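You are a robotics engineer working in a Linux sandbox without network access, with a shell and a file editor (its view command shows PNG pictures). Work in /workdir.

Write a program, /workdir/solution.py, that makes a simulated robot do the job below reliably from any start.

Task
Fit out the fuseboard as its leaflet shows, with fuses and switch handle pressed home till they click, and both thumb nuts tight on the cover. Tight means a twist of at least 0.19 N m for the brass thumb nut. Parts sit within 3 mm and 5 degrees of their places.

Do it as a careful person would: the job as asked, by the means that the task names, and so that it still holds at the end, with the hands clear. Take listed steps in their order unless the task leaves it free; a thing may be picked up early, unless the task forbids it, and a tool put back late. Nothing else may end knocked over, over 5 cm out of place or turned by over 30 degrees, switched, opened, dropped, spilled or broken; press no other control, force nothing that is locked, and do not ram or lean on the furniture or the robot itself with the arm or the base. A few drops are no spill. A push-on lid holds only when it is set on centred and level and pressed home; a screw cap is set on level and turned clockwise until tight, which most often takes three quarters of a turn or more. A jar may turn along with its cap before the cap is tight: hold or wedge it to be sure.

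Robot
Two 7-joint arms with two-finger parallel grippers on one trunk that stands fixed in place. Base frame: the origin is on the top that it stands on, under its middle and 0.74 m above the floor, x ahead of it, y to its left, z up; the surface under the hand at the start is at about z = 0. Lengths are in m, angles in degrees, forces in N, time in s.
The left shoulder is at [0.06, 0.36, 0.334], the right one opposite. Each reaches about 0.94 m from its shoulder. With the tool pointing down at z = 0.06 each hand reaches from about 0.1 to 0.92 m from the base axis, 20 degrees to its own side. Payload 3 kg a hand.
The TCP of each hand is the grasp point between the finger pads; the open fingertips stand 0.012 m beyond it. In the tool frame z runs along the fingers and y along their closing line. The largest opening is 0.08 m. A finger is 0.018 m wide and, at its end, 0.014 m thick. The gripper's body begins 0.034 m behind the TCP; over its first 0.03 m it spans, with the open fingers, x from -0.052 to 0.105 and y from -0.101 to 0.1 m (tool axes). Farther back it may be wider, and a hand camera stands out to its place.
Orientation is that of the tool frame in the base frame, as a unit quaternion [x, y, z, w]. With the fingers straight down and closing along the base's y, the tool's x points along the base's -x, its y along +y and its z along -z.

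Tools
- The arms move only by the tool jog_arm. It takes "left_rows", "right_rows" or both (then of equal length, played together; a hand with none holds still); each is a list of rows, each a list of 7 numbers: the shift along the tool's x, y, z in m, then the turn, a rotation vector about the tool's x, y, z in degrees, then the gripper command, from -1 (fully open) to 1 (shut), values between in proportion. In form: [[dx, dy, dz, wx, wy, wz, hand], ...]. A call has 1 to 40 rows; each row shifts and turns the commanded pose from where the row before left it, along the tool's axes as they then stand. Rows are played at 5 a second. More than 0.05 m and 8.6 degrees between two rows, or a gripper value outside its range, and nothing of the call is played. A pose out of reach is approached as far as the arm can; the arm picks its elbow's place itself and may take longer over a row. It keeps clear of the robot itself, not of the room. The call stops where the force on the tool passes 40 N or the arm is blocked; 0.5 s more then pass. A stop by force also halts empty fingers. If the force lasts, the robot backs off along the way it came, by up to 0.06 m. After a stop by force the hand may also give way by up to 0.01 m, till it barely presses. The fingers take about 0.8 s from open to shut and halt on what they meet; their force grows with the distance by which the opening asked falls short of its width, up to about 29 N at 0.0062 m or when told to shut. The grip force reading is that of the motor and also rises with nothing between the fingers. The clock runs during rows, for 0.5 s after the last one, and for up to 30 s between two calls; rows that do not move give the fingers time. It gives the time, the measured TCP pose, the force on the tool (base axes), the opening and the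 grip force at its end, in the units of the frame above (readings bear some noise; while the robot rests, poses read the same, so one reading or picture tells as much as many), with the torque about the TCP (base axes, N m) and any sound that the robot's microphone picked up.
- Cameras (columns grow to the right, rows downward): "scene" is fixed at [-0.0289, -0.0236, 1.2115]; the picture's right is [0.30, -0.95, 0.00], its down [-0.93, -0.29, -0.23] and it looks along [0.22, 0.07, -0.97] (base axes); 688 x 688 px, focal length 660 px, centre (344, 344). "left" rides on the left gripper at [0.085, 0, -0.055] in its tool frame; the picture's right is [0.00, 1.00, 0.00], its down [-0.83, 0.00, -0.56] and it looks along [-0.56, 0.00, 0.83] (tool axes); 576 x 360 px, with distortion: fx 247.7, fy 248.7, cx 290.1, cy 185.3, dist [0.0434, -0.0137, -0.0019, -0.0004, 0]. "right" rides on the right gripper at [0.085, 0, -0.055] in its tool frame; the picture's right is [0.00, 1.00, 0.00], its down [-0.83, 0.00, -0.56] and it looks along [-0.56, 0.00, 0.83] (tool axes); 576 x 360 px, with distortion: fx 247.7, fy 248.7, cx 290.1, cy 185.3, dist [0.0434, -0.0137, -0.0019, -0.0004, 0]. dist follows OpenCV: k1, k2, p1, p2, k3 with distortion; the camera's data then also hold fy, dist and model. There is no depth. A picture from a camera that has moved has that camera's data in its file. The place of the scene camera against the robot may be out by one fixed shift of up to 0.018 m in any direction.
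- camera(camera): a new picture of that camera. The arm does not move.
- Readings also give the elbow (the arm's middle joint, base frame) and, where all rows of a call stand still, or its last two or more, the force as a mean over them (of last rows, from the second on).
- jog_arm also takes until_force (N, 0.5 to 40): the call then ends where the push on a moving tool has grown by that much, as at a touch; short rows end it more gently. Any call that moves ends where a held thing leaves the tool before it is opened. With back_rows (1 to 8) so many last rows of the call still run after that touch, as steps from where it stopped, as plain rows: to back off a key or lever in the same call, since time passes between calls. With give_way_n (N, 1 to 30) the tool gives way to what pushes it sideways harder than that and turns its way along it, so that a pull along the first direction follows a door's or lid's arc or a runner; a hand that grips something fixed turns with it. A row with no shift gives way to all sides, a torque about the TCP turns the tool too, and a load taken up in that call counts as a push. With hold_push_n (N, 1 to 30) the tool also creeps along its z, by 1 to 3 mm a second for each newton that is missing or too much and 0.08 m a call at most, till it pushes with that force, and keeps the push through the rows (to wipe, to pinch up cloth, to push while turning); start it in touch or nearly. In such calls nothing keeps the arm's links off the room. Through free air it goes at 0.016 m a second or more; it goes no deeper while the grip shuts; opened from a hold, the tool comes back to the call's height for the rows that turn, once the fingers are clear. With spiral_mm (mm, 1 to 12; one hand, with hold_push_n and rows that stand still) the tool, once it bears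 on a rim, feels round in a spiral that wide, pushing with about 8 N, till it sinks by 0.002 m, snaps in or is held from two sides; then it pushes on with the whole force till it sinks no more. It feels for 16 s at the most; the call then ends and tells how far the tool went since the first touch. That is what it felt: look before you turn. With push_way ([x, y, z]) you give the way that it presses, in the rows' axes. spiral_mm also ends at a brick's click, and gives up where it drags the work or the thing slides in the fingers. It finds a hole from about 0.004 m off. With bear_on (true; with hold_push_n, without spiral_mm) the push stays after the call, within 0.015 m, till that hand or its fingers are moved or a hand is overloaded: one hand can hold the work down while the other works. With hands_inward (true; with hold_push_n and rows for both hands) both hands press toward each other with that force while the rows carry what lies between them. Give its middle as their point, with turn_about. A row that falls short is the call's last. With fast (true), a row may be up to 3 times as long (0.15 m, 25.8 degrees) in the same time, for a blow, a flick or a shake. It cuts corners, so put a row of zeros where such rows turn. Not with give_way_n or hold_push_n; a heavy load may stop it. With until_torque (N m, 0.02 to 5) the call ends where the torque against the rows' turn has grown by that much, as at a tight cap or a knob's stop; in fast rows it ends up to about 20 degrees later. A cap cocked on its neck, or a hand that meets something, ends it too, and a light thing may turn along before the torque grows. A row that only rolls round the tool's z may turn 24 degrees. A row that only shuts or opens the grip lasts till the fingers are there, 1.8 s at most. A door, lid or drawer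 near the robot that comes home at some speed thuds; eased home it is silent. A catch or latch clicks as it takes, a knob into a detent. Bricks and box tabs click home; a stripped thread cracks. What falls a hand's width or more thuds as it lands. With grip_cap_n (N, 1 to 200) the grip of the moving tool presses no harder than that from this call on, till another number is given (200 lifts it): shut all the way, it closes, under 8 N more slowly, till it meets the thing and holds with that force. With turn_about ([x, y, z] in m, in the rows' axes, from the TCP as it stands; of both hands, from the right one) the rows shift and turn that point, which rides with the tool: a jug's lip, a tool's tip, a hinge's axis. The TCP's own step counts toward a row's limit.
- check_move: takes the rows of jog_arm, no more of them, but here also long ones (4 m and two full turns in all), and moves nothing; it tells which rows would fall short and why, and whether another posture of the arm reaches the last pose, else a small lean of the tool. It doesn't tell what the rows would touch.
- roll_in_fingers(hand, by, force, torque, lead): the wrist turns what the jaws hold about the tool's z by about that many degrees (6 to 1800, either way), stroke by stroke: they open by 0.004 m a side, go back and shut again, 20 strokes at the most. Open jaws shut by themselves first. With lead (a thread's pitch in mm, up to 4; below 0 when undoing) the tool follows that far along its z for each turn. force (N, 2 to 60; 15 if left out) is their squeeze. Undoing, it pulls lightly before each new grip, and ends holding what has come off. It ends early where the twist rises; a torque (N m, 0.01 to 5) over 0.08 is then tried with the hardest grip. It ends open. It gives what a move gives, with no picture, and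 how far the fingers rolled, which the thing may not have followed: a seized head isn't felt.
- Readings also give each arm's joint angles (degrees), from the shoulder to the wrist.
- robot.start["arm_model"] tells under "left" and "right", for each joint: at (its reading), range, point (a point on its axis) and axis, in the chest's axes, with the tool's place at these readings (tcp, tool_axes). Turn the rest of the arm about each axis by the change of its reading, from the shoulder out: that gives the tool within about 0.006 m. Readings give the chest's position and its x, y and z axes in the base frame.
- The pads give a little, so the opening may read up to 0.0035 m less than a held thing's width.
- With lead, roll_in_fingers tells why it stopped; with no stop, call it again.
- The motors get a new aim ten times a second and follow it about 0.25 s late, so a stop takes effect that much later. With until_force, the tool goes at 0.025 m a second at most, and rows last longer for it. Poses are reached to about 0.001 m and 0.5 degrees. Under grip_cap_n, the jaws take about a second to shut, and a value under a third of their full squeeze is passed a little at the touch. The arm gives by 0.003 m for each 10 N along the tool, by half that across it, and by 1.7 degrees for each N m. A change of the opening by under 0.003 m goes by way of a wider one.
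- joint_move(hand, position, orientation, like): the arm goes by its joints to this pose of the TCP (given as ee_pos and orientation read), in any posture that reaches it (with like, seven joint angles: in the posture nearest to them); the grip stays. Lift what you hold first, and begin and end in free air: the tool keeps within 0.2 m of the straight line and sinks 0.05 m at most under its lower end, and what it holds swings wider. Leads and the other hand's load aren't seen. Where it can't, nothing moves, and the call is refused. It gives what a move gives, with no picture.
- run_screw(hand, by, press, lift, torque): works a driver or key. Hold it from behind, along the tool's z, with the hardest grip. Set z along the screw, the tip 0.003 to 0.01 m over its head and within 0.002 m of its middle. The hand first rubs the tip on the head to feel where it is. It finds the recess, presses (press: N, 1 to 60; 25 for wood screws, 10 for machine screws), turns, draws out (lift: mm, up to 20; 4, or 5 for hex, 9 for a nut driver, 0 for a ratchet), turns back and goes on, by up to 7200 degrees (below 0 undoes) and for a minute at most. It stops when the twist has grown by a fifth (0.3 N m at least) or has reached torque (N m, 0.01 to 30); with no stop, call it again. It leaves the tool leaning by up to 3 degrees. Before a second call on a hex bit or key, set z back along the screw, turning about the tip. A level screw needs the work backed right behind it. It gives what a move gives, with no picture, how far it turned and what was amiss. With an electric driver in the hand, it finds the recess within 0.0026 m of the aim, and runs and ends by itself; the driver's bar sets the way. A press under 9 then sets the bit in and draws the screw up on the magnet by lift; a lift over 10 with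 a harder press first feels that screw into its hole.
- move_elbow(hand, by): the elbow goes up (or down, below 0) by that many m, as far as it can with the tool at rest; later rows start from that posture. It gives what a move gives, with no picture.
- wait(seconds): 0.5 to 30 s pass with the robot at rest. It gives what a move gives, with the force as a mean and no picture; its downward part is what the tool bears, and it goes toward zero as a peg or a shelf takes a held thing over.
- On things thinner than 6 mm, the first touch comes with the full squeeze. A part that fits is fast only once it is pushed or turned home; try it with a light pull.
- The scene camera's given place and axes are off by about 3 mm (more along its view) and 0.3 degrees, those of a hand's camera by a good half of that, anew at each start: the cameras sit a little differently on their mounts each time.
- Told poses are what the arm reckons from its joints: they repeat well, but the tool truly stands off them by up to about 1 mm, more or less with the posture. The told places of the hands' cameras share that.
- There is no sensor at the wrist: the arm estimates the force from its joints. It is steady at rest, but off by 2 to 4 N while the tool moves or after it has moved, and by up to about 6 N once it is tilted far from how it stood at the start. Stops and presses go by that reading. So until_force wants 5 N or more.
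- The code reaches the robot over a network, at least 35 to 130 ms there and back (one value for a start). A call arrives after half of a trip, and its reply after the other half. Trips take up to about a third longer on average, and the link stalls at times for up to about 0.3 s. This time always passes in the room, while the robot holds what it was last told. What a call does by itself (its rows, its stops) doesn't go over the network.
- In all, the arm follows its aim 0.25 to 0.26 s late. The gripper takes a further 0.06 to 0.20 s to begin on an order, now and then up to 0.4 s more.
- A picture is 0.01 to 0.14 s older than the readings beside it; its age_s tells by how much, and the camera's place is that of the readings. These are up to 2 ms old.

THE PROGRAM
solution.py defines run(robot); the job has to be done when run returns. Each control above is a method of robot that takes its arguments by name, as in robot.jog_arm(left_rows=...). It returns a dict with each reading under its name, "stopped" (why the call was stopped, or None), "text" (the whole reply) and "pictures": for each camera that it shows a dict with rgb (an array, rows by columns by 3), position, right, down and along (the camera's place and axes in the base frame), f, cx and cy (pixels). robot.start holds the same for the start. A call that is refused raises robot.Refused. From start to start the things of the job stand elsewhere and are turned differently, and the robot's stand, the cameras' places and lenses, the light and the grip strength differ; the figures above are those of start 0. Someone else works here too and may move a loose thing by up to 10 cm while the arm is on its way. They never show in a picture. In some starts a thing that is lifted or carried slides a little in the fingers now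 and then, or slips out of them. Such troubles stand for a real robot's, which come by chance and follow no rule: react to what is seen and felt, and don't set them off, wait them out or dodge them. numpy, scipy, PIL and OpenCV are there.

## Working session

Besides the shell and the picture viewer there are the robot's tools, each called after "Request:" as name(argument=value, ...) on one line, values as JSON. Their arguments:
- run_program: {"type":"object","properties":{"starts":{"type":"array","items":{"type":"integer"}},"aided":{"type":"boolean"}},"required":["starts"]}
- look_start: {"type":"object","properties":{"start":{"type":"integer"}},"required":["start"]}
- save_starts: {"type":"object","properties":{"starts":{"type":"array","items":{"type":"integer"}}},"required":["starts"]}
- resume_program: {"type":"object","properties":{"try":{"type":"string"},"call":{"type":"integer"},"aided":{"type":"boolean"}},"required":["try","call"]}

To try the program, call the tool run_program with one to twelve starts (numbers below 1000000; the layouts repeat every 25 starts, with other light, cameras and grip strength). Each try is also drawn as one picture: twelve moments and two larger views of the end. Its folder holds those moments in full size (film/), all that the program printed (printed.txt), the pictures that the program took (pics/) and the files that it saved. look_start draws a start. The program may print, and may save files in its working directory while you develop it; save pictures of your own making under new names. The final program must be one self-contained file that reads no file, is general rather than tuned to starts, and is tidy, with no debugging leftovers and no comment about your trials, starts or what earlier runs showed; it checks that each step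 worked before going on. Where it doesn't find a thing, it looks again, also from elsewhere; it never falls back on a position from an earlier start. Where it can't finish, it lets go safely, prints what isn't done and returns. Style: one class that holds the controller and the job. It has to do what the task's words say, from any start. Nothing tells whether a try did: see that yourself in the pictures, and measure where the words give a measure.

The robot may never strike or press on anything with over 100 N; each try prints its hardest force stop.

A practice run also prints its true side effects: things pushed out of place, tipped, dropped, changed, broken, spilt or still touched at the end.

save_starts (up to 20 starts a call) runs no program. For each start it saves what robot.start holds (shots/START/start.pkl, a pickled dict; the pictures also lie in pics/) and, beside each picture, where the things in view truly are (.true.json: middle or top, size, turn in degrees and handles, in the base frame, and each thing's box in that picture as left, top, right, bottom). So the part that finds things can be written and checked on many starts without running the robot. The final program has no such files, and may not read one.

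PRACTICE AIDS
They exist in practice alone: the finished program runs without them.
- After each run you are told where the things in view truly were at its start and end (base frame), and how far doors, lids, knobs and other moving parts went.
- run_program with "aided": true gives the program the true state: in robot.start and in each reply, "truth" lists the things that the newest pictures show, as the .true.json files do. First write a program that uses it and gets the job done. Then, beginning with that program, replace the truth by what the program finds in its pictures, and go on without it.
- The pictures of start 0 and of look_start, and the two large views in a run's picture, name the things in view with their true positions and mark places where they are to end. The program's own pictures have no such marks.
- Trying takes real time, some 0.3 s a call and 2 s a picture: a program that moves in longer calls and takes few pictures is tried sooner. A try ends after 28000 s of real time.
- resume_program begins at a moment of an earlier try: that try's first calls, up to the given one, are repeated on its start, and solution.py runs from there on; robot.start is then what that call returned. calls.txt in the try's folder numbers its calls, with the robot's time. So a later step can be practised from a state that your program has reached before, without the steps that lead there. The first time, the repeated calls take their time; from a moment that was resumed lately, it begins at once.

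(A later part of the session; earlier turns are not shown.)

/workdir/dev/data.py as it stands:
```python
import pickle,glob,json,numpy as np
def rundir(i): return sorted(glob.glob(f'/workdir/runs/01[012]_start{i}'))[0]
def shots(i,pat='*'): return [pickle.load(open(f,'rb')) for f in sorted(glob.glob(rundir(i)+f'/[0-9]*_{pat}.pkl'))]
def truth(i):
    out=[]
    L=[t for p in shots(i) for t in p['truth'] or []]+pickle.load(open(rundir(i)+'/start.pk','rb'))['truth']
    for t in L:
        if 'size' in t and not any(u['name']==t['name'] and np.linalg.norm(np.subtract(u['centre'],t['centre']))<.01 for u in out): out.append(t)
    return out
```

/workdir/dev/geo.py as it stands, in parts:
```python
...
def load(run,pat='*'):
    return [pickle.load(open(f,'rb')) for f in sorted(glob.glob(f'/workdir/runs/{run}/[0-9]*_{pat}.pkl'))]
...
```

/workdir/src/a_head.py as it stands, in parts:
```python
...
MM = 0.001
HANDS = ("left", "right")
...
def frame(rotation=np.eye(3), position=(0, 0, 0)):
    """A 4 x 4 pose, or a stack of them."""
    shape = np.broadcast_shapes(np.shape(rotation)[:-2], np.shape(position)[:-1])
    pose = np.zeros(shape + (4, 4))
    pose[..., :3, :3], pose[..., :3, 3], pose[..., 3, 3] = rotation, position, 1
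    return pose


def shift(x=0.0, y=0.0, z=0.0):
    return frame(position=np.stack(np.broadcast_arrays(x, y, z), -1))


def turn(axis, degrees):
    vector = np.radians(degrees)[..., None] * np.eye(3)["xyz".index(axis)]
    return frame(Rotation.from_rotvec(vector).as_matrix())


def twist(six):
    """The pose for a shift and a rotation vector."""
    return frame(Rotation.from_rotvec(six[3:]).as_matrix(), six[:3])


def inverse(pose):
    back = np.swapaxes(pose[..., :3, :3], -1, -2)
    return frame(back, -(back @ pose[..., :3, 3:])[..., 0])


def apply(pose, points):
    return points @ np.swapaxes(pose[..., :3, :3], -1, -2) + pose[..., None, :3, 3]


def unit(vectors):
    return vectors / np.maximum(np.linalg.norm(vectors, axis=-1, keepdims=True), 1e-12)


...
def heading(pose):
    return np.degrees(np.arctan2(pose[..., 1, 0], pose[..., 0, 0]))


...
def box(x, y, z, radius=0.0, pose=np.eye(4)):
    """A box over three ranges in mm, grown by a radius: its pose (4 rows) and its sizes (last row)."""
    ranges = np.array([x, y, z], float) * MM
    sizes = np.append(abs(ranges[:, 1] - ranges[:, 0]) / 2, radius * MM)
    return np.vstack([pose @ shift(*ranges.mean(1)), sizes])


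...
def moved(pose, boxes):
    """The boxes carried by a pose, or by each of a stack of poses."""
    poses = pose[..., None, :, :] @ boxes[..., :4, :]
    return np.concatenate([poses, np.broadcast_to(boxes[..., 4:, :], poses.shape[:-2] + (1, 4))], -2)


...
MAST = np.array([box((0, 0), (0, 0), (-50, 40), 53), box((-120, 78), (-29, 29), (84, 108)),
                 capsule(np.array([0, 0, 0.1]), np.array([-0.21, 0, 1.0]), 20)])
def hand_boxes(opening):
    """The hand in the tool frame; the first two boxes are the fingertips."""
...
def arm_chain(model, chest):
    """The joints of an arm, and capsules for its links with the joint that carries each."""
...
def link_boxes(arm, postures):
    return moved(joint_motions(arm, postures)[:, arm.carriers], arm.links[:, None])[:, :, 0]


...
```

View /workdir/tmp/a.png

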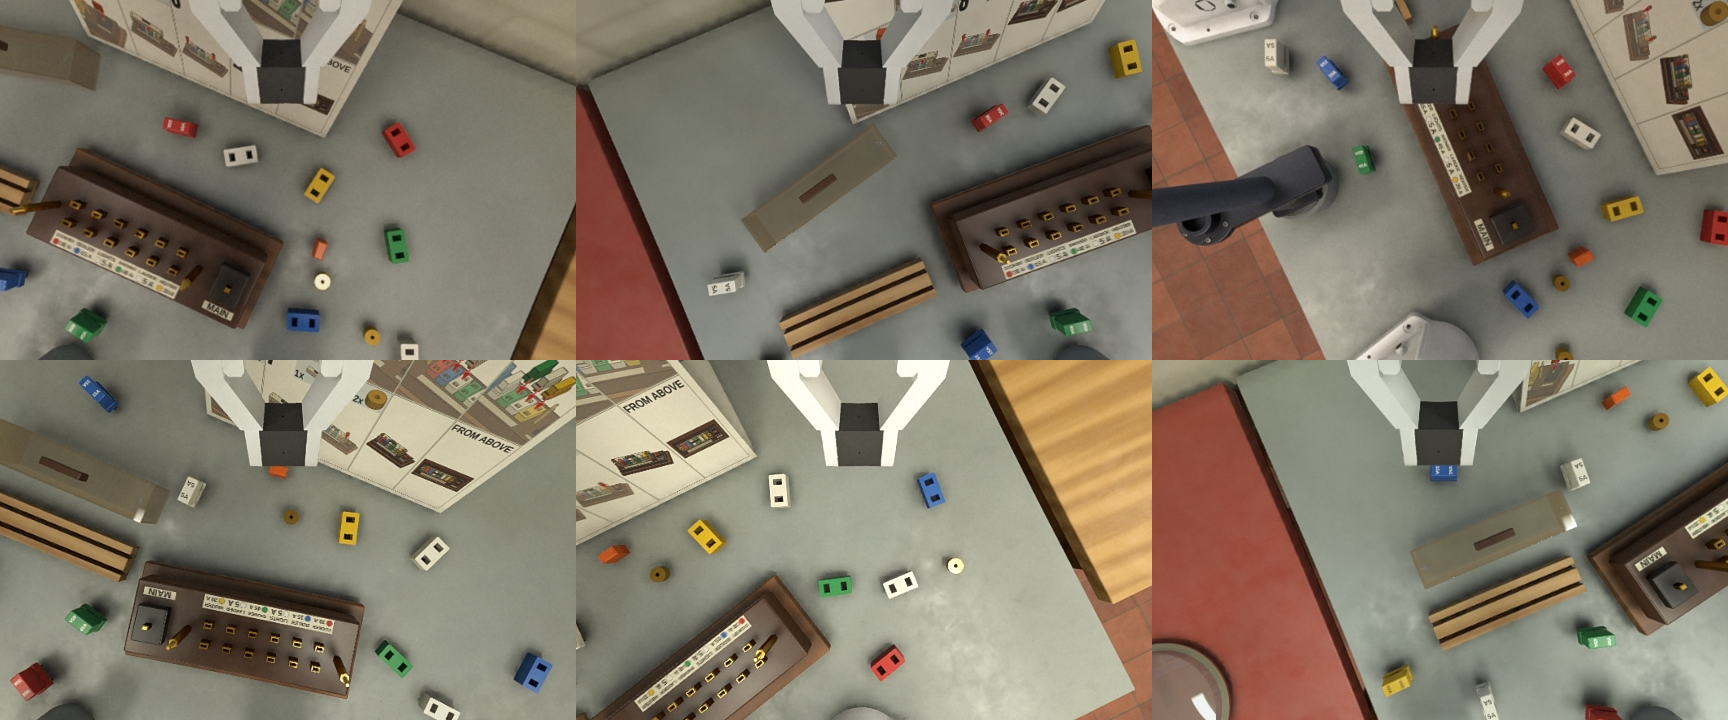

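```bash
cd /workdir; cat > src/b_shapes.py <<'E'


# ---------------------------------------------------------------- shapes

def rim(half_x, half_y, corner, z, at=(0, 0)):
    """A level rectangle with rounded corners, or a circle, as a ring of points."""
    steps = 1 if corner == 0 else 3 if corner < 3 else 7
    arcs = np.radians(np.arange(4)[:, None] * 90 + np.linspace(0, 90, steps))
    centres = np.array([[1, 1], [-1, 1], [-1, -1], [1, -1]]) * [half_x - corner, half_y - corner] + at
    points = (centres[:, None] + corner * np.stack([np.cos(arcs), np.sin(arcs)], -1)).reshape(-1, 2)
    return np.column_stack([points, np.full(len(points), z)]) * MM


def solid(half_x, half_y, z, at=(0, 0), corner=0.0, bevel=(0.0, 0.0), painted=True, pose=np.eye(4)):
    """An upright block or cylinder, bevelled below and above; painted if it has the thing's own colour."""
    rings = [rim(half_x - inset * size, half_y - inset * size, max(corner - inset * size, 0.1 * (corner > 0)),
                 end + inward * rise * size, at)
             for end, inward, size in zip(z, (1, -1), bevel) for inset, rise in ((0, 1), (0.29, 0.29), (1, 0))]
    bounds = box((at[0] - half_x, at[0] + half_x), (at[1] - half_y, at[1] + half_y), z, pose=pose)
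    return SimpleNamespace(points=apply(pose, np.unique(np.vstack(rings).round(8), axis=0)), box=bounds,
                           painted=painted)


def make_shape(solids, marks=(), step=2.5, rests=(np.eye(4),), spin=180):
    """Points along the edges of the solids and round the marks (holes, labels) on their level faces.

    rests are the ways it can lie on a table, and spin is the turn that brings it onto itself when upright.
    """
    edges = []
    for owner, part in enumerate(solids):
        hull = ConvexHull(part.points)
        for face, corner in product(range(len(hull.simplices)), range(3)):
            other = hull.neighbors[face, corner]
            normals = hull.equations[[face, other], :3]
            if other > face and normals[0] @ normals[1] < 0.9995:
                ends = part.points[np.delete(hull.simplices[face], corner)]
                edges.append((ends, normals, normals.sum(0), owner, part.painted, False))
    for ring, facing in marks:
        for ends in zip(ring, np.roll(ring, 1, 0)):
            edges.append((np.array(ends), [[0, 0, facing]] * 2, ring.mean(0) - np.mean(ends, 0), -1, True, True))
    samples = []
    for (start, end), *rest in edges:
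        length = np.linalg.norm(end - start) / MM
        count = max(1, round(length / step)) * (length > 0.8)
        samples += [(start + (end - start) * (k + 0.5) / count, unit(end - start), length / count * MM, *rest)
                    for k in range(count)]
    points, tangents, lengths, normals, outward, owners, painted, marked = map(np.array, zip(*samples))
    corners = np.vstack([part.points for part in solids])
    return SimpleNamespace(
        points=points, tangents=tangents, lengths=lengths, normals=normals, outward=outward, owners=owners,
        painted=painted, marked=marked, sharp=marked | ((normals[:, 0] * normals[:, 1]).sum(1) < 0.6),
        boxes=np.array([part.box for part in solids]), corners=corners, spin=spin,
        centre=(corners.min(0) + corners.max(0)) / 2, size=np.ptp(corners, axis=0),
        rests=[shift(z=-apply(rest, corners)[:, 2].min()) @ rest for rest in rests])


WAYS = np.arange(6) * 32.0 - 110
STUDS = (-140.0, 80.0)
ON_SIDE, ON_END, UPSIDE_DOWN = turn("y", 90.0), turn("x", 90.0), turn("y", 180.0)
SHAPES = {
    "shield": make_shape(
        [solid(13.55, 26.1, (0, 16), corner=2.1)],
        [(rim(7.1, 4.8, 0, z, (0, y)), facing) for y in (-14, 14) for z, facing in ((16, 1), (0, -1))],
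        rests=[np.eye(4), ON_SIDE, ON_END]),
    "carrier": make_shape(
        [solid(8.9, 20.35, (20, 38.8), corner=1.8, bevel=(0, 1.3)),
         solid(11.55, 22, (11, 20), corner=1.8, bevel=(1.7, 1.7))]
        + [solid(3.5, 1.2, (0, 11), (0, y), painted=False) for y in (-14, 14)],
        rests=[np.eye(4), turn("y", 97.0), turn("x", 95.0), UPSIDE_DOWN]),
    "handle": make_shape(
        [solid(14.2, 8, (0, 23.1), corner=1.0, bevel=(0, 2.0))], [(rim(5.3, 4.15, 0, 0), -1)],
        rests=[np.eye(4), ON_SIDE, ON_END, UPSIDE_DOWN]),
    "nut": make_shape(
        [solid(12.4, 12.4, (4, 14), corner=12.4), solid(7, 7, (0, 4), corner=7)],
        [(rim(3.3, 3.3, 3.3, z), facing) for z, facing in ((14, 1), (0, -1))],
        rests=[np.eye(4), ON_SIDE, UPSIDE_DOWN], spin=0),
    "cover": make_shape(
        [solid(122.2, 30.5, (0, 50)), solid(30, 6, (50, 65), painted=False)],
        [(rim(4.2, 4.2, 4.2, 50, (x, 0)), 1) for x in (-110, 110)], step=5),
    "board": make_shape(
        [solid(180, 75, (0, 23), bevel=(0, 3)), solid(165, 52.6, (23, 58.5), (0, -2.4), bevel=(0, 4.5)),
         solid(21.3, 25.5, (58.5, 71), (130.2, 0.7)), solid(4, 3, (71, 80.8), (130, 0))]
        + [solid(r, r, z, (x, 0), corner=r) for x in STUDS for r, z in ((5.7, (58.5, 106.4)), (3, (106.4, 119)))]
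        + [solid(6.43, 4.18, (58.5, 70.8), (x, y)) for x in WAYS for y in (-14, 14)],
        [(rim(96.15, 10.1, 0, 59.55, (-30, -43.5)), 1), (rim(23.2, 5.75, 0, 59.55, (130.1, -42)), 1)], step=4),
    "rest": make_shape([solid(125, 30, (0, 8))] + [solid(125, half, (8, 19), (0, y))
                                                   for half, y in ((6.2, -23.8), (10.4, 0), (6.2, 23.8))], step=6),
    "leaflet": make_shape([solid(210, 2, (0, 297), (0, 2), pose=shift(y=-0.0965) @ turn("x", -27.0)),
                           solid(210, 2, (0, 271), (0, -2), pose=shift(y=0.0965) @ turn("x", 12.5))], step=10)}

# Large things seen from above, as patches: paint, height, x range, y range, weight.
PATCHES = {
    "board": [("brown", 58, (-160, 160), (-30, 48), 1), ("white", 59, (-124, 64), (-51, -36), 1),
              ("white", 59, (110, 150), (-46, -38), 0.3), ("white", 59, (-160, 160), (-28, 48), -0.7),
              ("brown", 23, (-180, 180), (-75, 75), 2), ("brown", 23, (-215, 215), (-110, 110), -2)],
    "cover": [("smoky", 50, (-120, 120), (-28, 28), 3), ("smoky", 50, (-145, 145), (-55, 55), -3),
              ("brown", 65, (-28, 28), (-5, 5), 0.8), ("brown", 65, (-120, 120), (-28, 28), -0.8)],
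    "rest": [("wood", 19, (-122, 122), (-29, 29), 3), ("wood", 19, (-145, 145), (-55, 55), -3)],
    "leaflet": [("paper", z, (-205, 205), (y - 12, y + 12), 1) for z, y in ((27, -82), (75, -58))]
    + [("paper", 0, (-205, 205), (-130, -103), -1)]
    + [("paper", 50, x, (-90, -50), -0.4) for x in ((-260, -220), (220, 260))]}

# Hue and its half width in degrees, saturation and brightness, all with the table as neutral grey of 1.
PAINTS = {
    "red": (1, 9, (0.42, 2), (0.4, 9)), "orange": (18, 8, (0.52, 2), (0.55, 9)),
    "yellow": (44, 9, (0.48, 2), (0.55, 9)), "brass": (42, 16, (0.3, 2), (0.3, 9)),
    "green": (137, 35, (0.22, 2), (0.25, 9)), "blue": (220, 30, (0.28, 2), (0.3, 9)),
    "white": (0, 360, (-1, 0.22), (1.25, 9)), "brown": (12, 18, (0.12, 0.62), (0.1, 0.8)),
    "smoky": (36, 16, (0.12, 0.38), (0.5, 1.25)), "wood": (30, 7, (0.32, 0.6), (0.9, 9)),
    "paper": (25, 35, (0.045, 0.22), (0.8, 9))}
FUSE_PAINTS = ("red", "yellow", "green", "blue", "white")
E
cat > src/c_see.py <<'E'


# ---------------------------------------------------------------- pictures

def make_view(picture, mount, screens):
    """A picture made ready for measuring; mount.error corrects its camera, screens are the robot's boxes."""
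    axes = Rotation.from_matrix(np.column_stack([picture["right"], picture["down"], picture["along"]]))
    lens = np.array([[picture["f"], 0, picture["cx"] - 0.5], [0, picture["fy"], picture["cy"] - 0.5], [0, 0, 1]])
    view = SimpleNamespace(told=frame(axes.as_matrix(), picture["position"]), mount=mount, screens=screens, lens=lens,
                           bend=np.array(picture["dist"], float), extent=np.array(picture["rgb"].shape[1::-1]) - 1)
    image = cv2.GaussianBlur(picture["rgb"].astype(np.float32), (0, 0), 0.6) + 1
    grid = np.mgrid[4:view.extent[0]:8, 4:view.extent[1]:8].reshape(2, -1).T
    floor = on_level(view, grid, 0.0)
    greys = sample(image, grid[(floor[:, 0] > 0) & (floor[:, 0] < 0.6) & in_sight(view, floor)])
    greys = greys[np.ptp(greys, axis=1) < 0.25 * greys.max(1, initial=0)]
    if len(greys) > 150:
        mount.table = np.median(greys[:, 1]) * np.median(greys / greys[:, 1:2], axis=0)
    view.image = image / mount.table.astype(np.float32)
    view.hsv = cv2.cvtColor(cv2.GaussianBlur(view.image, (0, 0), 0.7), cv2.COLOR_RGB2HSV)
    view.paints = {}
    return view


def paint_map(view, paint):
    """How well each pixel has this paint, from 0 to 1."""
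    if paint not in view.paints:
        hue, width, saturations, values = PAINTS[paint]
        h, s, v = cv2.split(view.hsv)
        margins = [(width - abs((h - hue + 180) % 360 - 180)) / 5, (saturations[1] - s) / 0.1, (values[1] - v) / 0.2,
                   (s - saturations[0]) / min(0.12, abs(saturations[0]) / 2), (v - values[0]) / (0.25 * values[0])]
        view.paints[paint] = np.clip(np.min(margins, axis=0) + 0.5, 0, 1).astype(np.float32)
    return view.paints[paint]


def sample(image, pixels):
    flat = pixels.reshape(-1, 2).astype(np.float32)
    rows = np.resize(flat, (len(flat) // 256 + 1, 256, 2))
    values = cv2.remap(image, rows, None, cv2.INTER_LINEAR, borderMode=cv2.BORDER_REPLICATE)
    return values.reshape((-1,) + image.shape[2:])[:len(flat)].reshape(pixels.shape[:-1] + image.shape[2:])


def camera_pose(view):
    return view.told @ view.mount.error


def project(view, points):
    camera = camera_pose(view)
    local = (points - camera[:3, 3]) @ camera[:3, :3]
    x, y = np.clip(local[..., :2] / np.maximum(local[..., 2:], 1e-6), -1.4, 1.4).T
    k1, k2, p1, p2, k3 = view.bend
    square = x * x + y * y
    scale = 1 + square * (k1 + square * (k2 + square * k3)) + 2 * (p1 * y + p2 * x)
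    return np.stack([x * scale + p2 * square, y * scale + p1 * square]).T * np.diag(view.lens)[:2] + view.lens[:2, 2]


def on_level(view, pixels, height):
    """Where the pixels' rays come down to this height."""
    flat = cv2.undistortPoints(np.array(pixels, float).reshape(-1, 1, 2), view.lens, view.bend)[:, 0]
    camera = camera_pose(view)
    rays = np.column_stack([flat, np.ones(len(flat))]) @ camera[:3, :3].T
    return camera[:3, 3] + rays * ((height - camera[2, 3]) / np.minimum(rays[:, 2:], -0.02))


def crossings(eye, points, boxes):
    """For each box and point: where the line from the eye (0) to the point (1) enters it; infinite if nowhere."""
    back = inverse(boxes[:, :4])
    start = apply(back, eye[None])
    way = apply(back, points) - start
    way[abs(way) < 1e-9] = 1e-9
    half = (boxes[:, 4, :3] + 0.8 * boxes[:, 4, 3:] - 0.2 * MM)[:, None] * np.sign(way)
    near, far = ((-half - start) / way).max(2), ((half - start) / way).min(2)
    return np.where((near < far) & (near > 0), near, np.inf)


def in_sight(view, points, screens=np.zeros((0, 5, 4))):
    """Which points are in the picture and neither behind the robot nor behind the screens."""
    pixels = project(view, points)
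    seen = ((pixels > 3) & (pixels < view.extent - 3)).all(1)
    if seen.any():
        eye, boxes = camera_pose(view)[:3, 3], np.concatenate([view.screens, screens])
        middle = points[seen].mean(0)
        spread = np.linalg.norm(points[seen] - middle, axis=1).max()
        along = np.clip((boxes[:, :3, 3] - eye) @ (middle - eye) / np.sum((middle - eye) ** 2), 0, 1)
        aside = np.linalg.norm(boxes[:, :3, 3] - eye - along[:, None] * (middle - eye), axis=1)
        boxes = boxes[aside < spread + np.linalg.norm(boxes[:, 4, :3], axis=1) + 1.4 * boxes[:, 4, 3]]
        seen[seen] = (crossings(eye, points[seen], boxes) > 1).all(0)
    return seen


def outline(view, shape, pose, screens, tops_only=False):
    """The shape's edges that should show in the picture, and which of them bound its paint."""
    eye = apply(inverse(pose), camera_pose(view)[None, :3, 3])[0]
    facing = np.einsum("nij,nj->ni", shape.normals, eye - shape.points) > 0
    upward = facing & (shape.normals @ pose[2, :3] > 0.7)
    border, top = facing[:, 0] != facing[:, 1], upward[:, 0] != upward[:, 1]
    index = np.flatnonzero(border | top | shape.sharp & facing[:, 0])
    entries = crossings(eye, shape.points[index], shape.boxes)
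    entries[np.arange(len(shape.boxes))[:, None] == shape.owners[index]] = np.inf
    free = (entries > 1).all(0)
    index, alone = index[free], np.isinf(entries[:, free]).all(0)
    points = apply(pose, shape.points[index])
    seen = in_sight(view, points, screens)
    share = shape.lengths[index][seen].sum() / shape.lengths[index].sum()
    index, points, alone = index[seen], points[seen], alone[seen]
    steps = np.stack([0 * points, shape.tangents[index], unit(shape.outward[index])]) @ pose[:3, :3].T * 0.1 * MM
    pixels, along, outward = project(view, points + steps)
    normals = unit((along - pixels)[:, ::-1] * [1, -1])
    normals *= np.where(((outward - pixels) * normals).sum(1, keepdims=True) < 0, -1, 1)
    bounds = shape.painted[index] & (shape.marked[index] | (top[index] if tops_only else border[index] & alone))
    return SimpleNamespace(
        points=points, pixels=pixels, normals=normals, share=share, bounds=bounds,
        lengths=shape.lengths[index] * np.linalg.norm(along - pixels, axis=1) / (0.1 * MM),
        crisp=(border | shape.sharp)[index])


def nearest_edges(view, edges, reach):
    """How far along its normal each edge really lies, in pixels, and how plainly it shows there (0 to 1)."""
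    steps = np.arange(-reach - 1, reach + 1.01, 0.5)
    sideways = np.array([-1, 0, 1])[:, None, None] * edges.normals[:, ::-1] * [1, -1]
    strip = sample(view.image, (edges.pixels + sideways)[:, :, None] + steps[:, None] * edges.normals[:, None])
    profile = strip.mean(0)
    across = np.linalg.norm(profile[:, 2:] - profile[:, :-2], axis=2)
    along = np.linalg.norm(strip[2] - strip[0], axis=2)[:, 2:-2] / 2
    before, peak, after = across[:, :-2], across[:, 1:-1], across[:, 2:]
    plain = np.maximum(peak - along, 0) * (peak >= before) * (peak > after)
    best = (np.sqrt(plain) * np.exp(-(steps[2:-2] / reach) ** 2)).argmax(1)
    before, peak, after, plain = (a[np.arange(len(best)), best] for a in (before, peak, after, plain))
    offset = steps[best + 2] + np.clip(0.25 * (before - after) / np.minimum(before - 2 * peak + after, -1e-6), -1, 1)
    return offset, plain ** 2 / (plain ** 2 + 0.06 ** 2)


def fit_edges(views, shape, pose, slack, screens, reaches=(4, 3, 2, 2), mount_slack=1e-6, axes=np.eye(3)):
    """Moves the shape onto the pictures' edges, and with mount_slack the cameras on their mounts too.

    slack is how far it may be off: three shifts in mm and three turns in degrees, along the given axes.
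    """
    mounts = list({id(view.mount): view.mount for view in views}.values())
    scale = np.array([MM] * 3 + [np.radians(1)] * 3)
    prior = np.concatenate([slack * scale] + [mount_slack * scale] * len(mounts))
    total = np.zeros(len(prior))
    for reach in reaches:
        pivot = frame(axes, apply(pose, shape.centre[None])[0])
        rates, errors, weights = [], [], []
        for view in views:
            edges = outline(view, shape, pose, screens)
            offset, plain = nearest_edges(view, edges, reach)
            camera = camera_pose(view)
            local = apply(inverse(camera), edges.points)
            pull = np.column_stack([edges.normals, -(edges.normals * local[:, :2]).sum(1) / local[:, 2]])
            pull *= view.lens[0, 0] / local[:, 2:]
            own = pull @ camera[:3, :3].T @ axes
            rates.append(np.hstack([own, np.cross(apply(inverse(pivot), edges.points), own)] + [
                np.hstack([pull, np.cross(local, pull)]) * -float(mount is view.mount) for mount in mounts]) * prior)
            errors.append(offset)
            weights.append(plain * edges.lengths * np.where(edges.crisp, 0.5, 0.2))
        rates, errors, weights = np.vstack(rates), np.concatenate(errors), np.concatenate(weights)
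        step = np.zeros(len(prior))
        for softness in np.array([1, 0.5, 0.3, 0.25]) * reach:
            weighted = rates.T * weights / (1 + ((errors - rates @ step) / softness) ** 2) ** 2
            step = np.linalg.solve(weighted @ rates + np.eye(len(prior)), weighted @ errors - total)
        total += step
        changes = (step * prior).reshape(-1, 6)
        pose = pivot @ twist(changes[0]) @ inverse(pivot) @ pose
        for mount, change in zip(mounts, changes[1:]):
            mount.error = mount.error @ twist(change)
    return pose


def paint_match(view, edges, paint, shifts=np.zeros((1, 2))):
    """For each shift of the outline: how far the paint lies just inside it and not just outside."""
    pixels, normals, lengths = edges.pixels[edges.bounds], edges.normals[edges.bounds], edges.lengths[edges.bounds]
    if len(pixels) == 0:
        return np.zeros(len(shifts))
    gap = max(1.5, 2 * MM * view.lens[0, 0] / np.linalg.norm(edges.points.mean(0) - view.told[:3, 3]))
    inside, outside = sample(paint_map(view, paint),
                             pixels + np.array([-gap, gap])[:, None, None, None] * normals + shifts[:, None])
    return (inside - outside) @ lengths / lengths.sum()


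def agreement(views, thing, pose, screens):
    """How well the pictures show the thing at this pose (0 to 1), and how much of it they show at all."""
    scores, shares = [0.0], [1e-6]
    for view in views:
        edges = outline(view, thing.shape, pose, screens, thing.paint == "white")
        if edges.share > 0.2:
            offset, plain = nearest_edges(view, edges, 2)
            score = np.average(plain / (1 + offset ** 4), weights=edges.lengths + 1e-9)
            if thing.kind not in PATCHES:
                score = np.sqrt(score * max(paint_match(view, edges, thing.paint)[0], 0))
            scores.append(score)
            shares.append(edges.share ** 2)
    return np.average(scores, weights=shares), sum(shares)


def sweep(views, kind):
    """The pose on the table at which a large thing's patches best match all pictures, seen from above."""
    cell, origin = 5 * MM, np.array([-0.1, -0.9])
    grid = np.mgrid[0:200, 0:360].transpose(1, 2, 0) * cell + origin
    maps = {}
    for paint, height in {patch[:2] for patch in PATCHES[kind]}:
        points = np.column_stack([grid.reshape(-1, 2), np.full(grid.size // 2, height * MM)])
        total, count = np.zeros(len(points)), np.zeros(len(points))
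        for view in views:
            seen = in_sight(view, points)
            total[seen] += sample(paint_map(view, paint), project(view, points[seen]))
            count += seen
        maps[paint, height] = (total / np.maximum(count, 1)).reshape(grid.shape[:2]).astype(np.float32)
    found = []
    for yaw in np.arange(0.0, 360, 4):
        local = np.mgrid[-55:56, -55:56].transpose(1, 2, 0) * cell / MM @ turn("z", yaw)[:2, :2]
        score = 0
        for paint, height, xs, ys, weight in PATCHES[kind]:
            depth = np.minimum(local - [xs[0], ys[0]], [xs[1], ys[1]] - local).min(2)
            kernel = np.clip(depth * MM / cell + 0.5, 0, 1)
            score = score + cv2.filter2D(maps[paint, height], -1, kernel * weight / kernel.sum(),
                                         borderType=cv2.BORDER_CONSTANT)
        found.append((score.max(), shift(*grid.reshape(-1, 2)[score.argmax()]) @ turn("z", yaw)))
    return max(found, key=lambda entry: entry[0])
E
cat > dev/lib.py <<'E'
import sys,glob,time,pickle,numpy as np,cv2
sys.path.insert(0,'/workdir/dev')
from data import *
np.set_printoptions(precision=3,suppress=True,linewidth=170)
for _f in sorted(glob.glob('/workdir/src/[a-d]_*.py')): exec(compile(open(_f).read(),_f,'exec'))
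def tool_of(r,h): return frame(Rotation.from_quat(r[h+'_orientation']).as_matrix(),r[h+'_ee_pos'])
def arms_of(st): return {h:arm_chain(st['arm_model'][h],np.array(st['chest position'])) for h in HANDS}
def new_mounts(): return {h:SimpleNamespace(error=np.eye(4),table=np.full(3,135.)) for h in HANDS}
def screens_of(arms,r,h):
    o=HANDS[h=='left']
    return np.concatenate([moved(tool_of(r,h),hand_boxes(r[h+'_width'])[:4]),moved(tool_of(r,o),hand_boxes(r[o+'_width'])),MAST]+[np.concatenate([arms[k].base,link_boxes(arms[k],np.radians(r[k+'_joint angles'])[None])[0][:4 if k==h else 6]]) for k in HANDS])
def views_of(i,pat='survey',mounts=None):
    arms=arms_of(pickle.load(open(rundir(i)+'/start.pk','rb'))); mounts=mounts or new_mounts()
    out=[]
    for p in shots(i,pat):
        v=make_view(p,mounts[p['cam']],screens_of(arms,p['read'],p['cam'])); v.rgb=p['rgb']; v.hand=p['cam']; v.read=p['read']; out.append(v)
    return out,mounts
NO=np.zeros((0,5,4))
def draw(view,items,sc=1,screens=NO):
    im=cv2.resize(view.rgb[:,:,::-1].copy(),None,fx=sc,fy=sc,interpolation=cv2.INTER_CUBIC)
    for shape,pose in items:
        e=outline(view,shape,pose,screens)
        for u,b in zip(e.pixels,e.bounds): cv2.circle(im,tuple(np.round((u+.5)*sc-.5).astype(int)),int(sc>1.5),(0,255,0) if b else (255,0,255),-1)
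    return im[::-1,::-1].copy()
def tile(ims,cols,out='/workdir/tmp/a.png'):
    ims=list(ims)
    while len(ims)%cols: ims.append(ims[0]*0)
    cv2.imwrite(out,np.vstack([np.hstack(ims[i:i+cols]) for i in range(0,len(ims),cols)]))
E
cat > tmp/t1.py <<'E'
import sys; sys.path.insert(0,'dev')
from lib import *
for i in map(int,sys.argv[1:]):
    t=time.time(); V,M=views_of(i); T=truth(i); s='%2d'%i
    for k,n in(('board','spare'),('cover','cover'),('rest','rest'),('leaflet','leaflet')):
        sc,P=sweep(V,k); tr=[x for x in T if n in x['name']]
        th=SimpleNamespace(kind=k,shape=SHAPES[k],paint=None)
        Q=fit_edges(V,SHAPES[k],P,[10,10,.01,.01,.01,4],NO,(6,5,4,3,2))
        s+=' | %s %.2f %.2f '%(k[0],sc,agreement(V,th,Q,NO)[0])
        for p in (P,Q):
            if tr: s+='(%3.0f %3.0f %3.0f)'%(*((p[:2,3]-tr[0]['centre'][:2])*1000),(heading(p)-tr[0]['yaw']+90)%(360 if k in('board','leaflet') else 180)-90)
        if not tr: s+='[%.3f %.3f %.0f]'%(*Q[:2,3],heading(Q))
    print(s,'%.0fs'%(time.time()-t),flush=True)
E
export OMP_NUM_THREADS=1 OPENBLAS_NUM_THREADS=1; python tmp/t1.py 1 13 22
```

```text
 1 | b 2.05 0.45 (  0  -5  -2)(  0  -1  -0) | c 1.76 0.42 (  1  -2  -1)(  0  -2  -0) | r 1.08 0.51 (  0  -0   2)(  1   1   1) | l 1.46 0.00 (  1   0   2)(  1  -1   0) 12s
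13 | b 2.13 0.51 (  0  -1   0)( -0  -0  -1) | c 1.80 0.57 ( -1   3   1)(  1  -1  -0) | r 1.09 0.70 (  0  -0  -2)(  0  -1   0) | l 1.58 0.81 (  2  -1   2)(  2   1  -0) 11s
22 | b 1.68 0.63 (  0   3  -1)(  0  -0   1) | c 1.92 0.54 ( -2  -1  -2)( -1  -0  -0) | r 1.07 0.22 (-65 -1000 -90)(-71 -1003 -90) | l 1.43 0.00 (  2  -1   2)(  3   1   0) 12s
```

```bash
cd /workdir; python - <<'E'
s=open('src/b_shapes.py').read()
s=s.replace('''    "rest": [("wood", 19, (-122, 122), (-29, 29), 3), ("wood", 19, (-145, 145), (-55, 55), -3)],''','''    "rest": [("wood", 19, (-122, 122), (-29, 29), 2), ("wood", 19, (-135, 135), (-75, -42), -1),
             ("wood", 19, (-135, 135), (42, 75), -1), ("wood", 19, (-160, -135), (-30, 30), -0.3),
             ("wood", 19, (135, 160), (-30, 30), -0.3), ("wood", 19, (-122, 122), (-7, 7), 0.8),
             ("wood", 19, (-122, 122), (-17, -11), -0.4), ("wood", 19, (-122, 122), (11, 17), -0.4)],''')
open('src/b_shapes.py','w').write(s)
E
export OMP_NUM_THREADS=1 OPENBLAS_NUM_THREADS=1; (python tmp/t1.py $(seq 0 12) > tmp/o1.txt 2>&1 & python tmp/t1.py $(seq 13 24) > tmp/o2.txt 2>&1; wait); cat tmp/o1.txt tmp/o2.txt
```

```text
 0 | b 2.08 0.48 (  1   4   1)( -1   1  -0) | c 1.87 0.42 ( -3  -1  -1)( -2   1   1) | r 1.89 0.57 [0.293 0.441 -90] | l 1.00 0.09 [0.662 0.085 -100] 13s
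 1 | b 2.05 0.45 (  0  -5  -2)(  0  -1  -0) | c 1.76 0.42 (  1  -2  -1)(  0  -2  -0) | r 1.93 0.51 (  0  -0   2)(  1   1   0) | l 1.46 0.00 (  1   0   2)(  1  -1   0) 12s
 2 | b 1.91 0.64 ( -0   0  -2)(  1   0   0) | c 1.95 0.46 ( -1   0   2)( -0   1   0) | r 1.90 0.57 [0.295 0.141 -90] | l 1.43 0.00 [0.673 -0.304 -93] 13s
 3 | b 2.04 0.47 (  2  -0   1)(  2  -2  -0) | c 1.58 0.39 (  2  -0   0)(  3  -1  -0) | r 1.87 0.61 [0.297 0.339 -90] | l 1.15 0.00 [0.695 0.105 -91] 12s
 4 | b 2.04 0.46 (  2  -0   0)( -0  -2  -0) | c 1.84 0.42 ( -2   2  -1)( -0   2   0) | r 1.91 0.43 [0.244 0.343 -89] | l 1.44 0.00 [0.636 0.002 -90] 11s
 5 | b 1.95 0.51 ( -0  -5  -2)(  1  -0  -0) | c 1.70 0.47 (  0   0  -2)( -0  -0   0) | r 1.99 0.66 [0.310 0.454 -89] | l 1.15 0.24 [0.669 0.092 -99] 11s
 6 | b 2.01 0.46 (  2   0  -1)( -1   2  -0) | c 1.73 0.48 ( -3   3  -1)( -0   1   0) | r 1.90 0.68 [0.195 0.477 108] | l 1.24 0.00 [0.701 0.299 -119] 11s
 7 | b 1.93 0.51 (  2  -1   0)(  1  -1  -0) | c 1.65 0.46 (  3   0  -1)(  2  -1  -1) | r 1.95 0.55 [0.295 0.340 90] | l 1.42 0.00 [0.662 -0.061 -87] 11s
 8 | b 1.97 0.54 (  2   2  -1)( -1   2   0) | c 1.82 0.41 ( -4   2   0)( -1   2  -1) | r 1.85 0.57 [0.292 0.490 90] | l 1.10 0.00 [0.724 0.284 -126] 11s
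 9 | b 2.05 0.43 (  1   2  -0)(  0  -0  -0) | c 1.77 0.32 (  2   0   1)(  0   0   0) | r 2.05 0.55 ( -0   0   0)(  0   2  -0) | l 1.28 0.00 ( -8   6  -4)(  4   1   0) 9s
10 | b 1.95 0.65 (  0  -2  -0)(  1  -1  -0) | c 1.75 0.61 ( -1  -1  -1)(  1   1   0) | r 1.97 0.62 [0.295 0.440 90] | l 1.15 0.38 [0.692 0.080 -91] 11s
11 | b 1.89 0.56 ( -1   0  -1)( -2   1  -0) | c 1.82 0.37 (  1  -2  -3)(  0  -2  -1) | r 1.77 0.58 (  0   0  -2)( -0  -1  -1) | l 1.18 0.00 ( -9  -5   6)( -0 -10   2) 11s
12 | b 2.03 0.50 (  0  -2  -1)( -1  -1   0) | c 1.63 0.46 (  3  -0   1)( -0  -1   0) | r 1.93 0.62 [0.294 0.339 -90] | l 0.91 0.00 [0.701 -0.076 -91] 11s
13 | b 2.13 0.51 (  0  -1   0)( -0  -0  -1) | c 1.80 0.57 ( -1   3   1)(  1  -1  -0) | r 1.93 0.70 (  0  -0  -2)(  0  -1   0) | l 1.58 0.81 (  2  -1   2)(  2   1  -0) 13s
14 | b 1.78 0.57 (  1   1  -1)( -0   0  -0) | c 1.56 0.52 ( -2  -1  -2)( -1   1   0) | r 2.05 0.74 [0.227 0.247 69] | l 0.97 0.07 [0.419 0.302 -91] 12s
15 | b 1.84 0.56 (  0   1   0)( -2   0  -0) | c 1.73 0.30 ( -3  -2   0)( -1  -1  -0) | r 1.86 0.42 (  0   0  -2)( -1   1  -2) | l 1.30 0.25 ( -7  -5   4)(  2 -11   0) 13s
16 | b 1.92 0.55 ( -0   4   0)( -0   2   1) | c 1.76 0.41 (  1   2  -1)(  2   1  -0) | r 1.94 0.52 [0.295 0.241 90] | l 1.25 0.20 [0.660 -0.087 -96] 12s
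17 | b 1.97 0.50 (  2  -1   1)( -2  -1  -1) | c 1.79 0.40 ( -2   2   0)(  0  -1  -1) | r 1.95 0.57 [0.294 0.440 90] | l 1.20 0.58 [0.692 0.126 -89] 11s
18 | b 1.97 0.57 ( -1   2   2)(  2  -0   0) | c 1.84 0.47 (  1   0   1)( -0   1   1) | r 1.92 0.59 [0.295 0.542 90] | l 1.36 0.00 [0.699 0.221 -90] 11s
19 | b 1.79 0.49 ( -0   0  -2)( -0   1  -0) | c 1.76 0.42 (  1  -0   1)(  0  -1  -0) | r 1.89 0.49 [0.294 0.242 90] | l 1.30 0.00 [0.665 -0.037 -97] 11s
20 | b 2.04 0.37 (  0  -0  -2)( -0   1   0) | c 1.77 0.43 ( -3  -3  -2)( -1  -2  -0) | r 1.85 0.59 [0.243 0.289 90] | l 1.43 0.31 [0.624 -0.039 -91] 11s
21 | b 2.04 0.55 (  3  -2  -1)( -0  -1   0) | c 1.84 0.54 (  1  -0   1)(  1  -1   0) | r 2.04 0.55 [0.296 0.435 85] | l 1.58 0.71 [0.653 0.166 -93] 11s
22 | b 1.68 0.63 (  0   3  -1)(  0  -0   1) | c 1.92 0.54 ( -2  -1  -2)( -1  -0  -0) | r 1.91 0.63 (  0   0  -2)( -0  -1  -0) | l 1.43 0.00 (  2  -1   2)(  3   1   0) 11s
23 | b 1.93 0.37 (  3  -3  -1)(  2  -2  -0) | c 1.95 0.36 (  2   0   1)(  0  -1  -0) | r 1.67 0.20 [0.233 -0.859 -180] | l 1.48 0.95 [0.664 -0.260 -88] 11s
24 | b 1.91 0.48 ( -0   3  -1)(  1   2  -0) | c 1.72 0.30 ( -4   1   2)(  0   2   0) | r 1.93 0.53 [0.295 0.139 90] | l 1.20 0.00 (  2  -6   2)(  3   1   0) 11s
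```

```bash
cd /workdir; cat > tmp/t2.py <<'E'
import sys; sys.path.insert(0,'dev')
from lib import *
ims=[]
for i in (0,6,8,14,16,12):
    st=pickle.load(open(f'shots/{i}/start.pkl','rb')); arms=arms_of(st); V,M=views_of(i)
    L=[]
    for h in HANDS:
        v=make_view(st['pictures'][h],M[h],screens_of(arms,st,h)); v.rgb=st['pictures'][h]['rgb']; L.append(v)
    v=max(L+V,key=lambda v:paint_map(v,'paper').sum()*(v in L))
    w=V[2]
    for a in (v,w):
        ims+= [cv2.resize(x[::-1,::-1],None,fx=.7,fy=.7,interpolation=cv2.INTER_AREA) for x in (a.rgb[:,:,::-1],np.dstack([(paint_map(a,'paper')*255).astype(np.uint8)]*3))]
tile(ims,4)
E
python tmp/t2.py
```

```text
Traceback (most recent call last):
  File "/workdir/tmp/t2.py", line 9, in <module>
    v=max(L+V,key=lambda v:paint_map(v,'paper').sum()*(v in L))
  File "/workdir/tmp/t2.py", line 9, in <lambda>
    v=max(L+V,key=lambda v:paint_map(v,'paper').sum()*(v in L))
                                                       ^^^^^^
ValueError: The truth value of an array with more than one element is ambiguous. Use a.any() or a.all()
```

View /workdir/tmp/a.png

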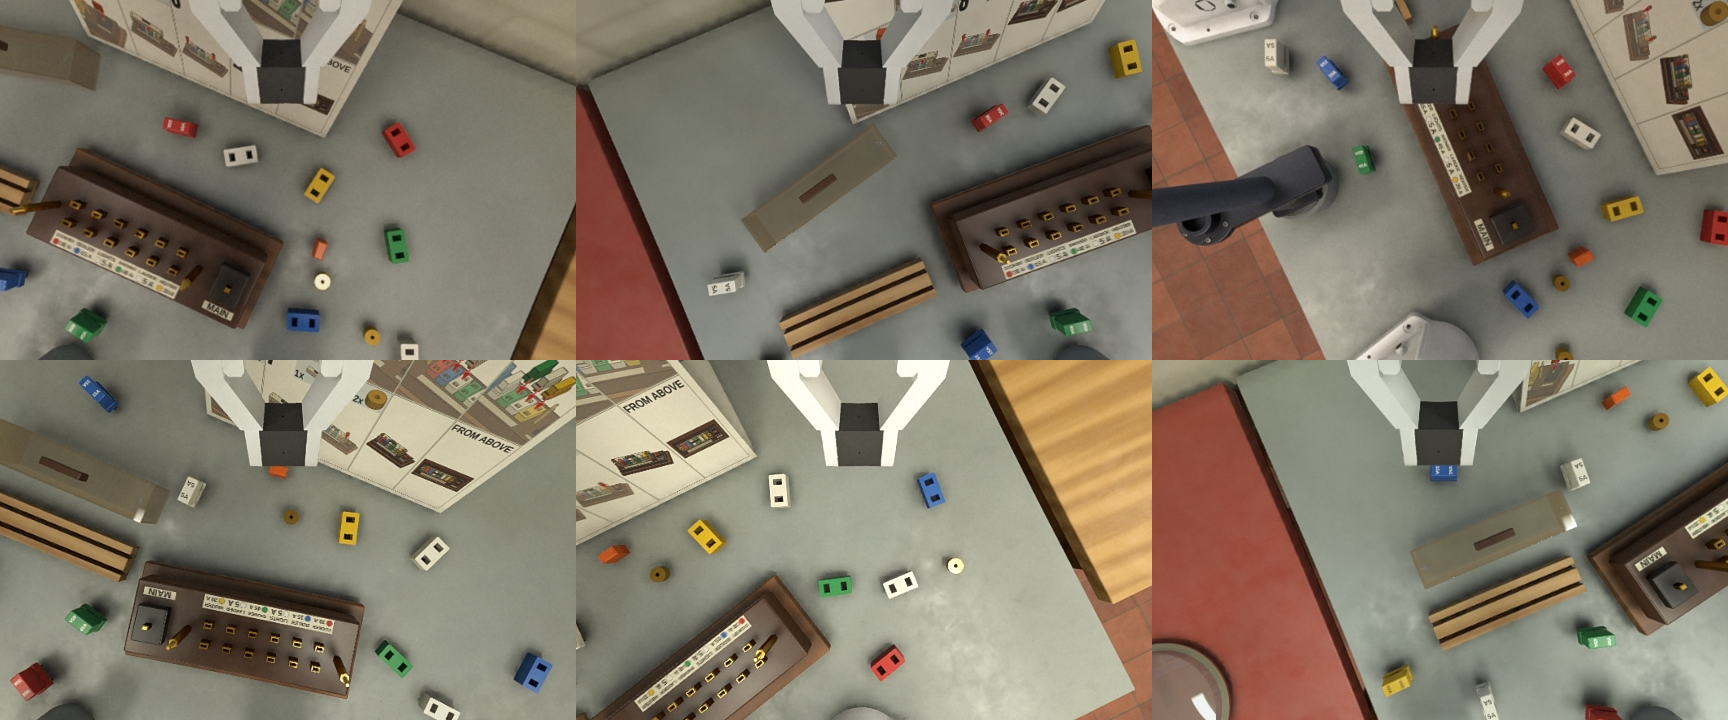

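```bash
cd /workdir; sed -i 's/v=max(L+V,key=lambda v:paint_map(v,.paper.).sum()\*(v in L))/v=L[1]/; s/for i in (0,6,8,14,16,12)/for i in (0,6,8,14)/' tmp/t2.py; python tmp/t2.py
```

```text
(no output)
```

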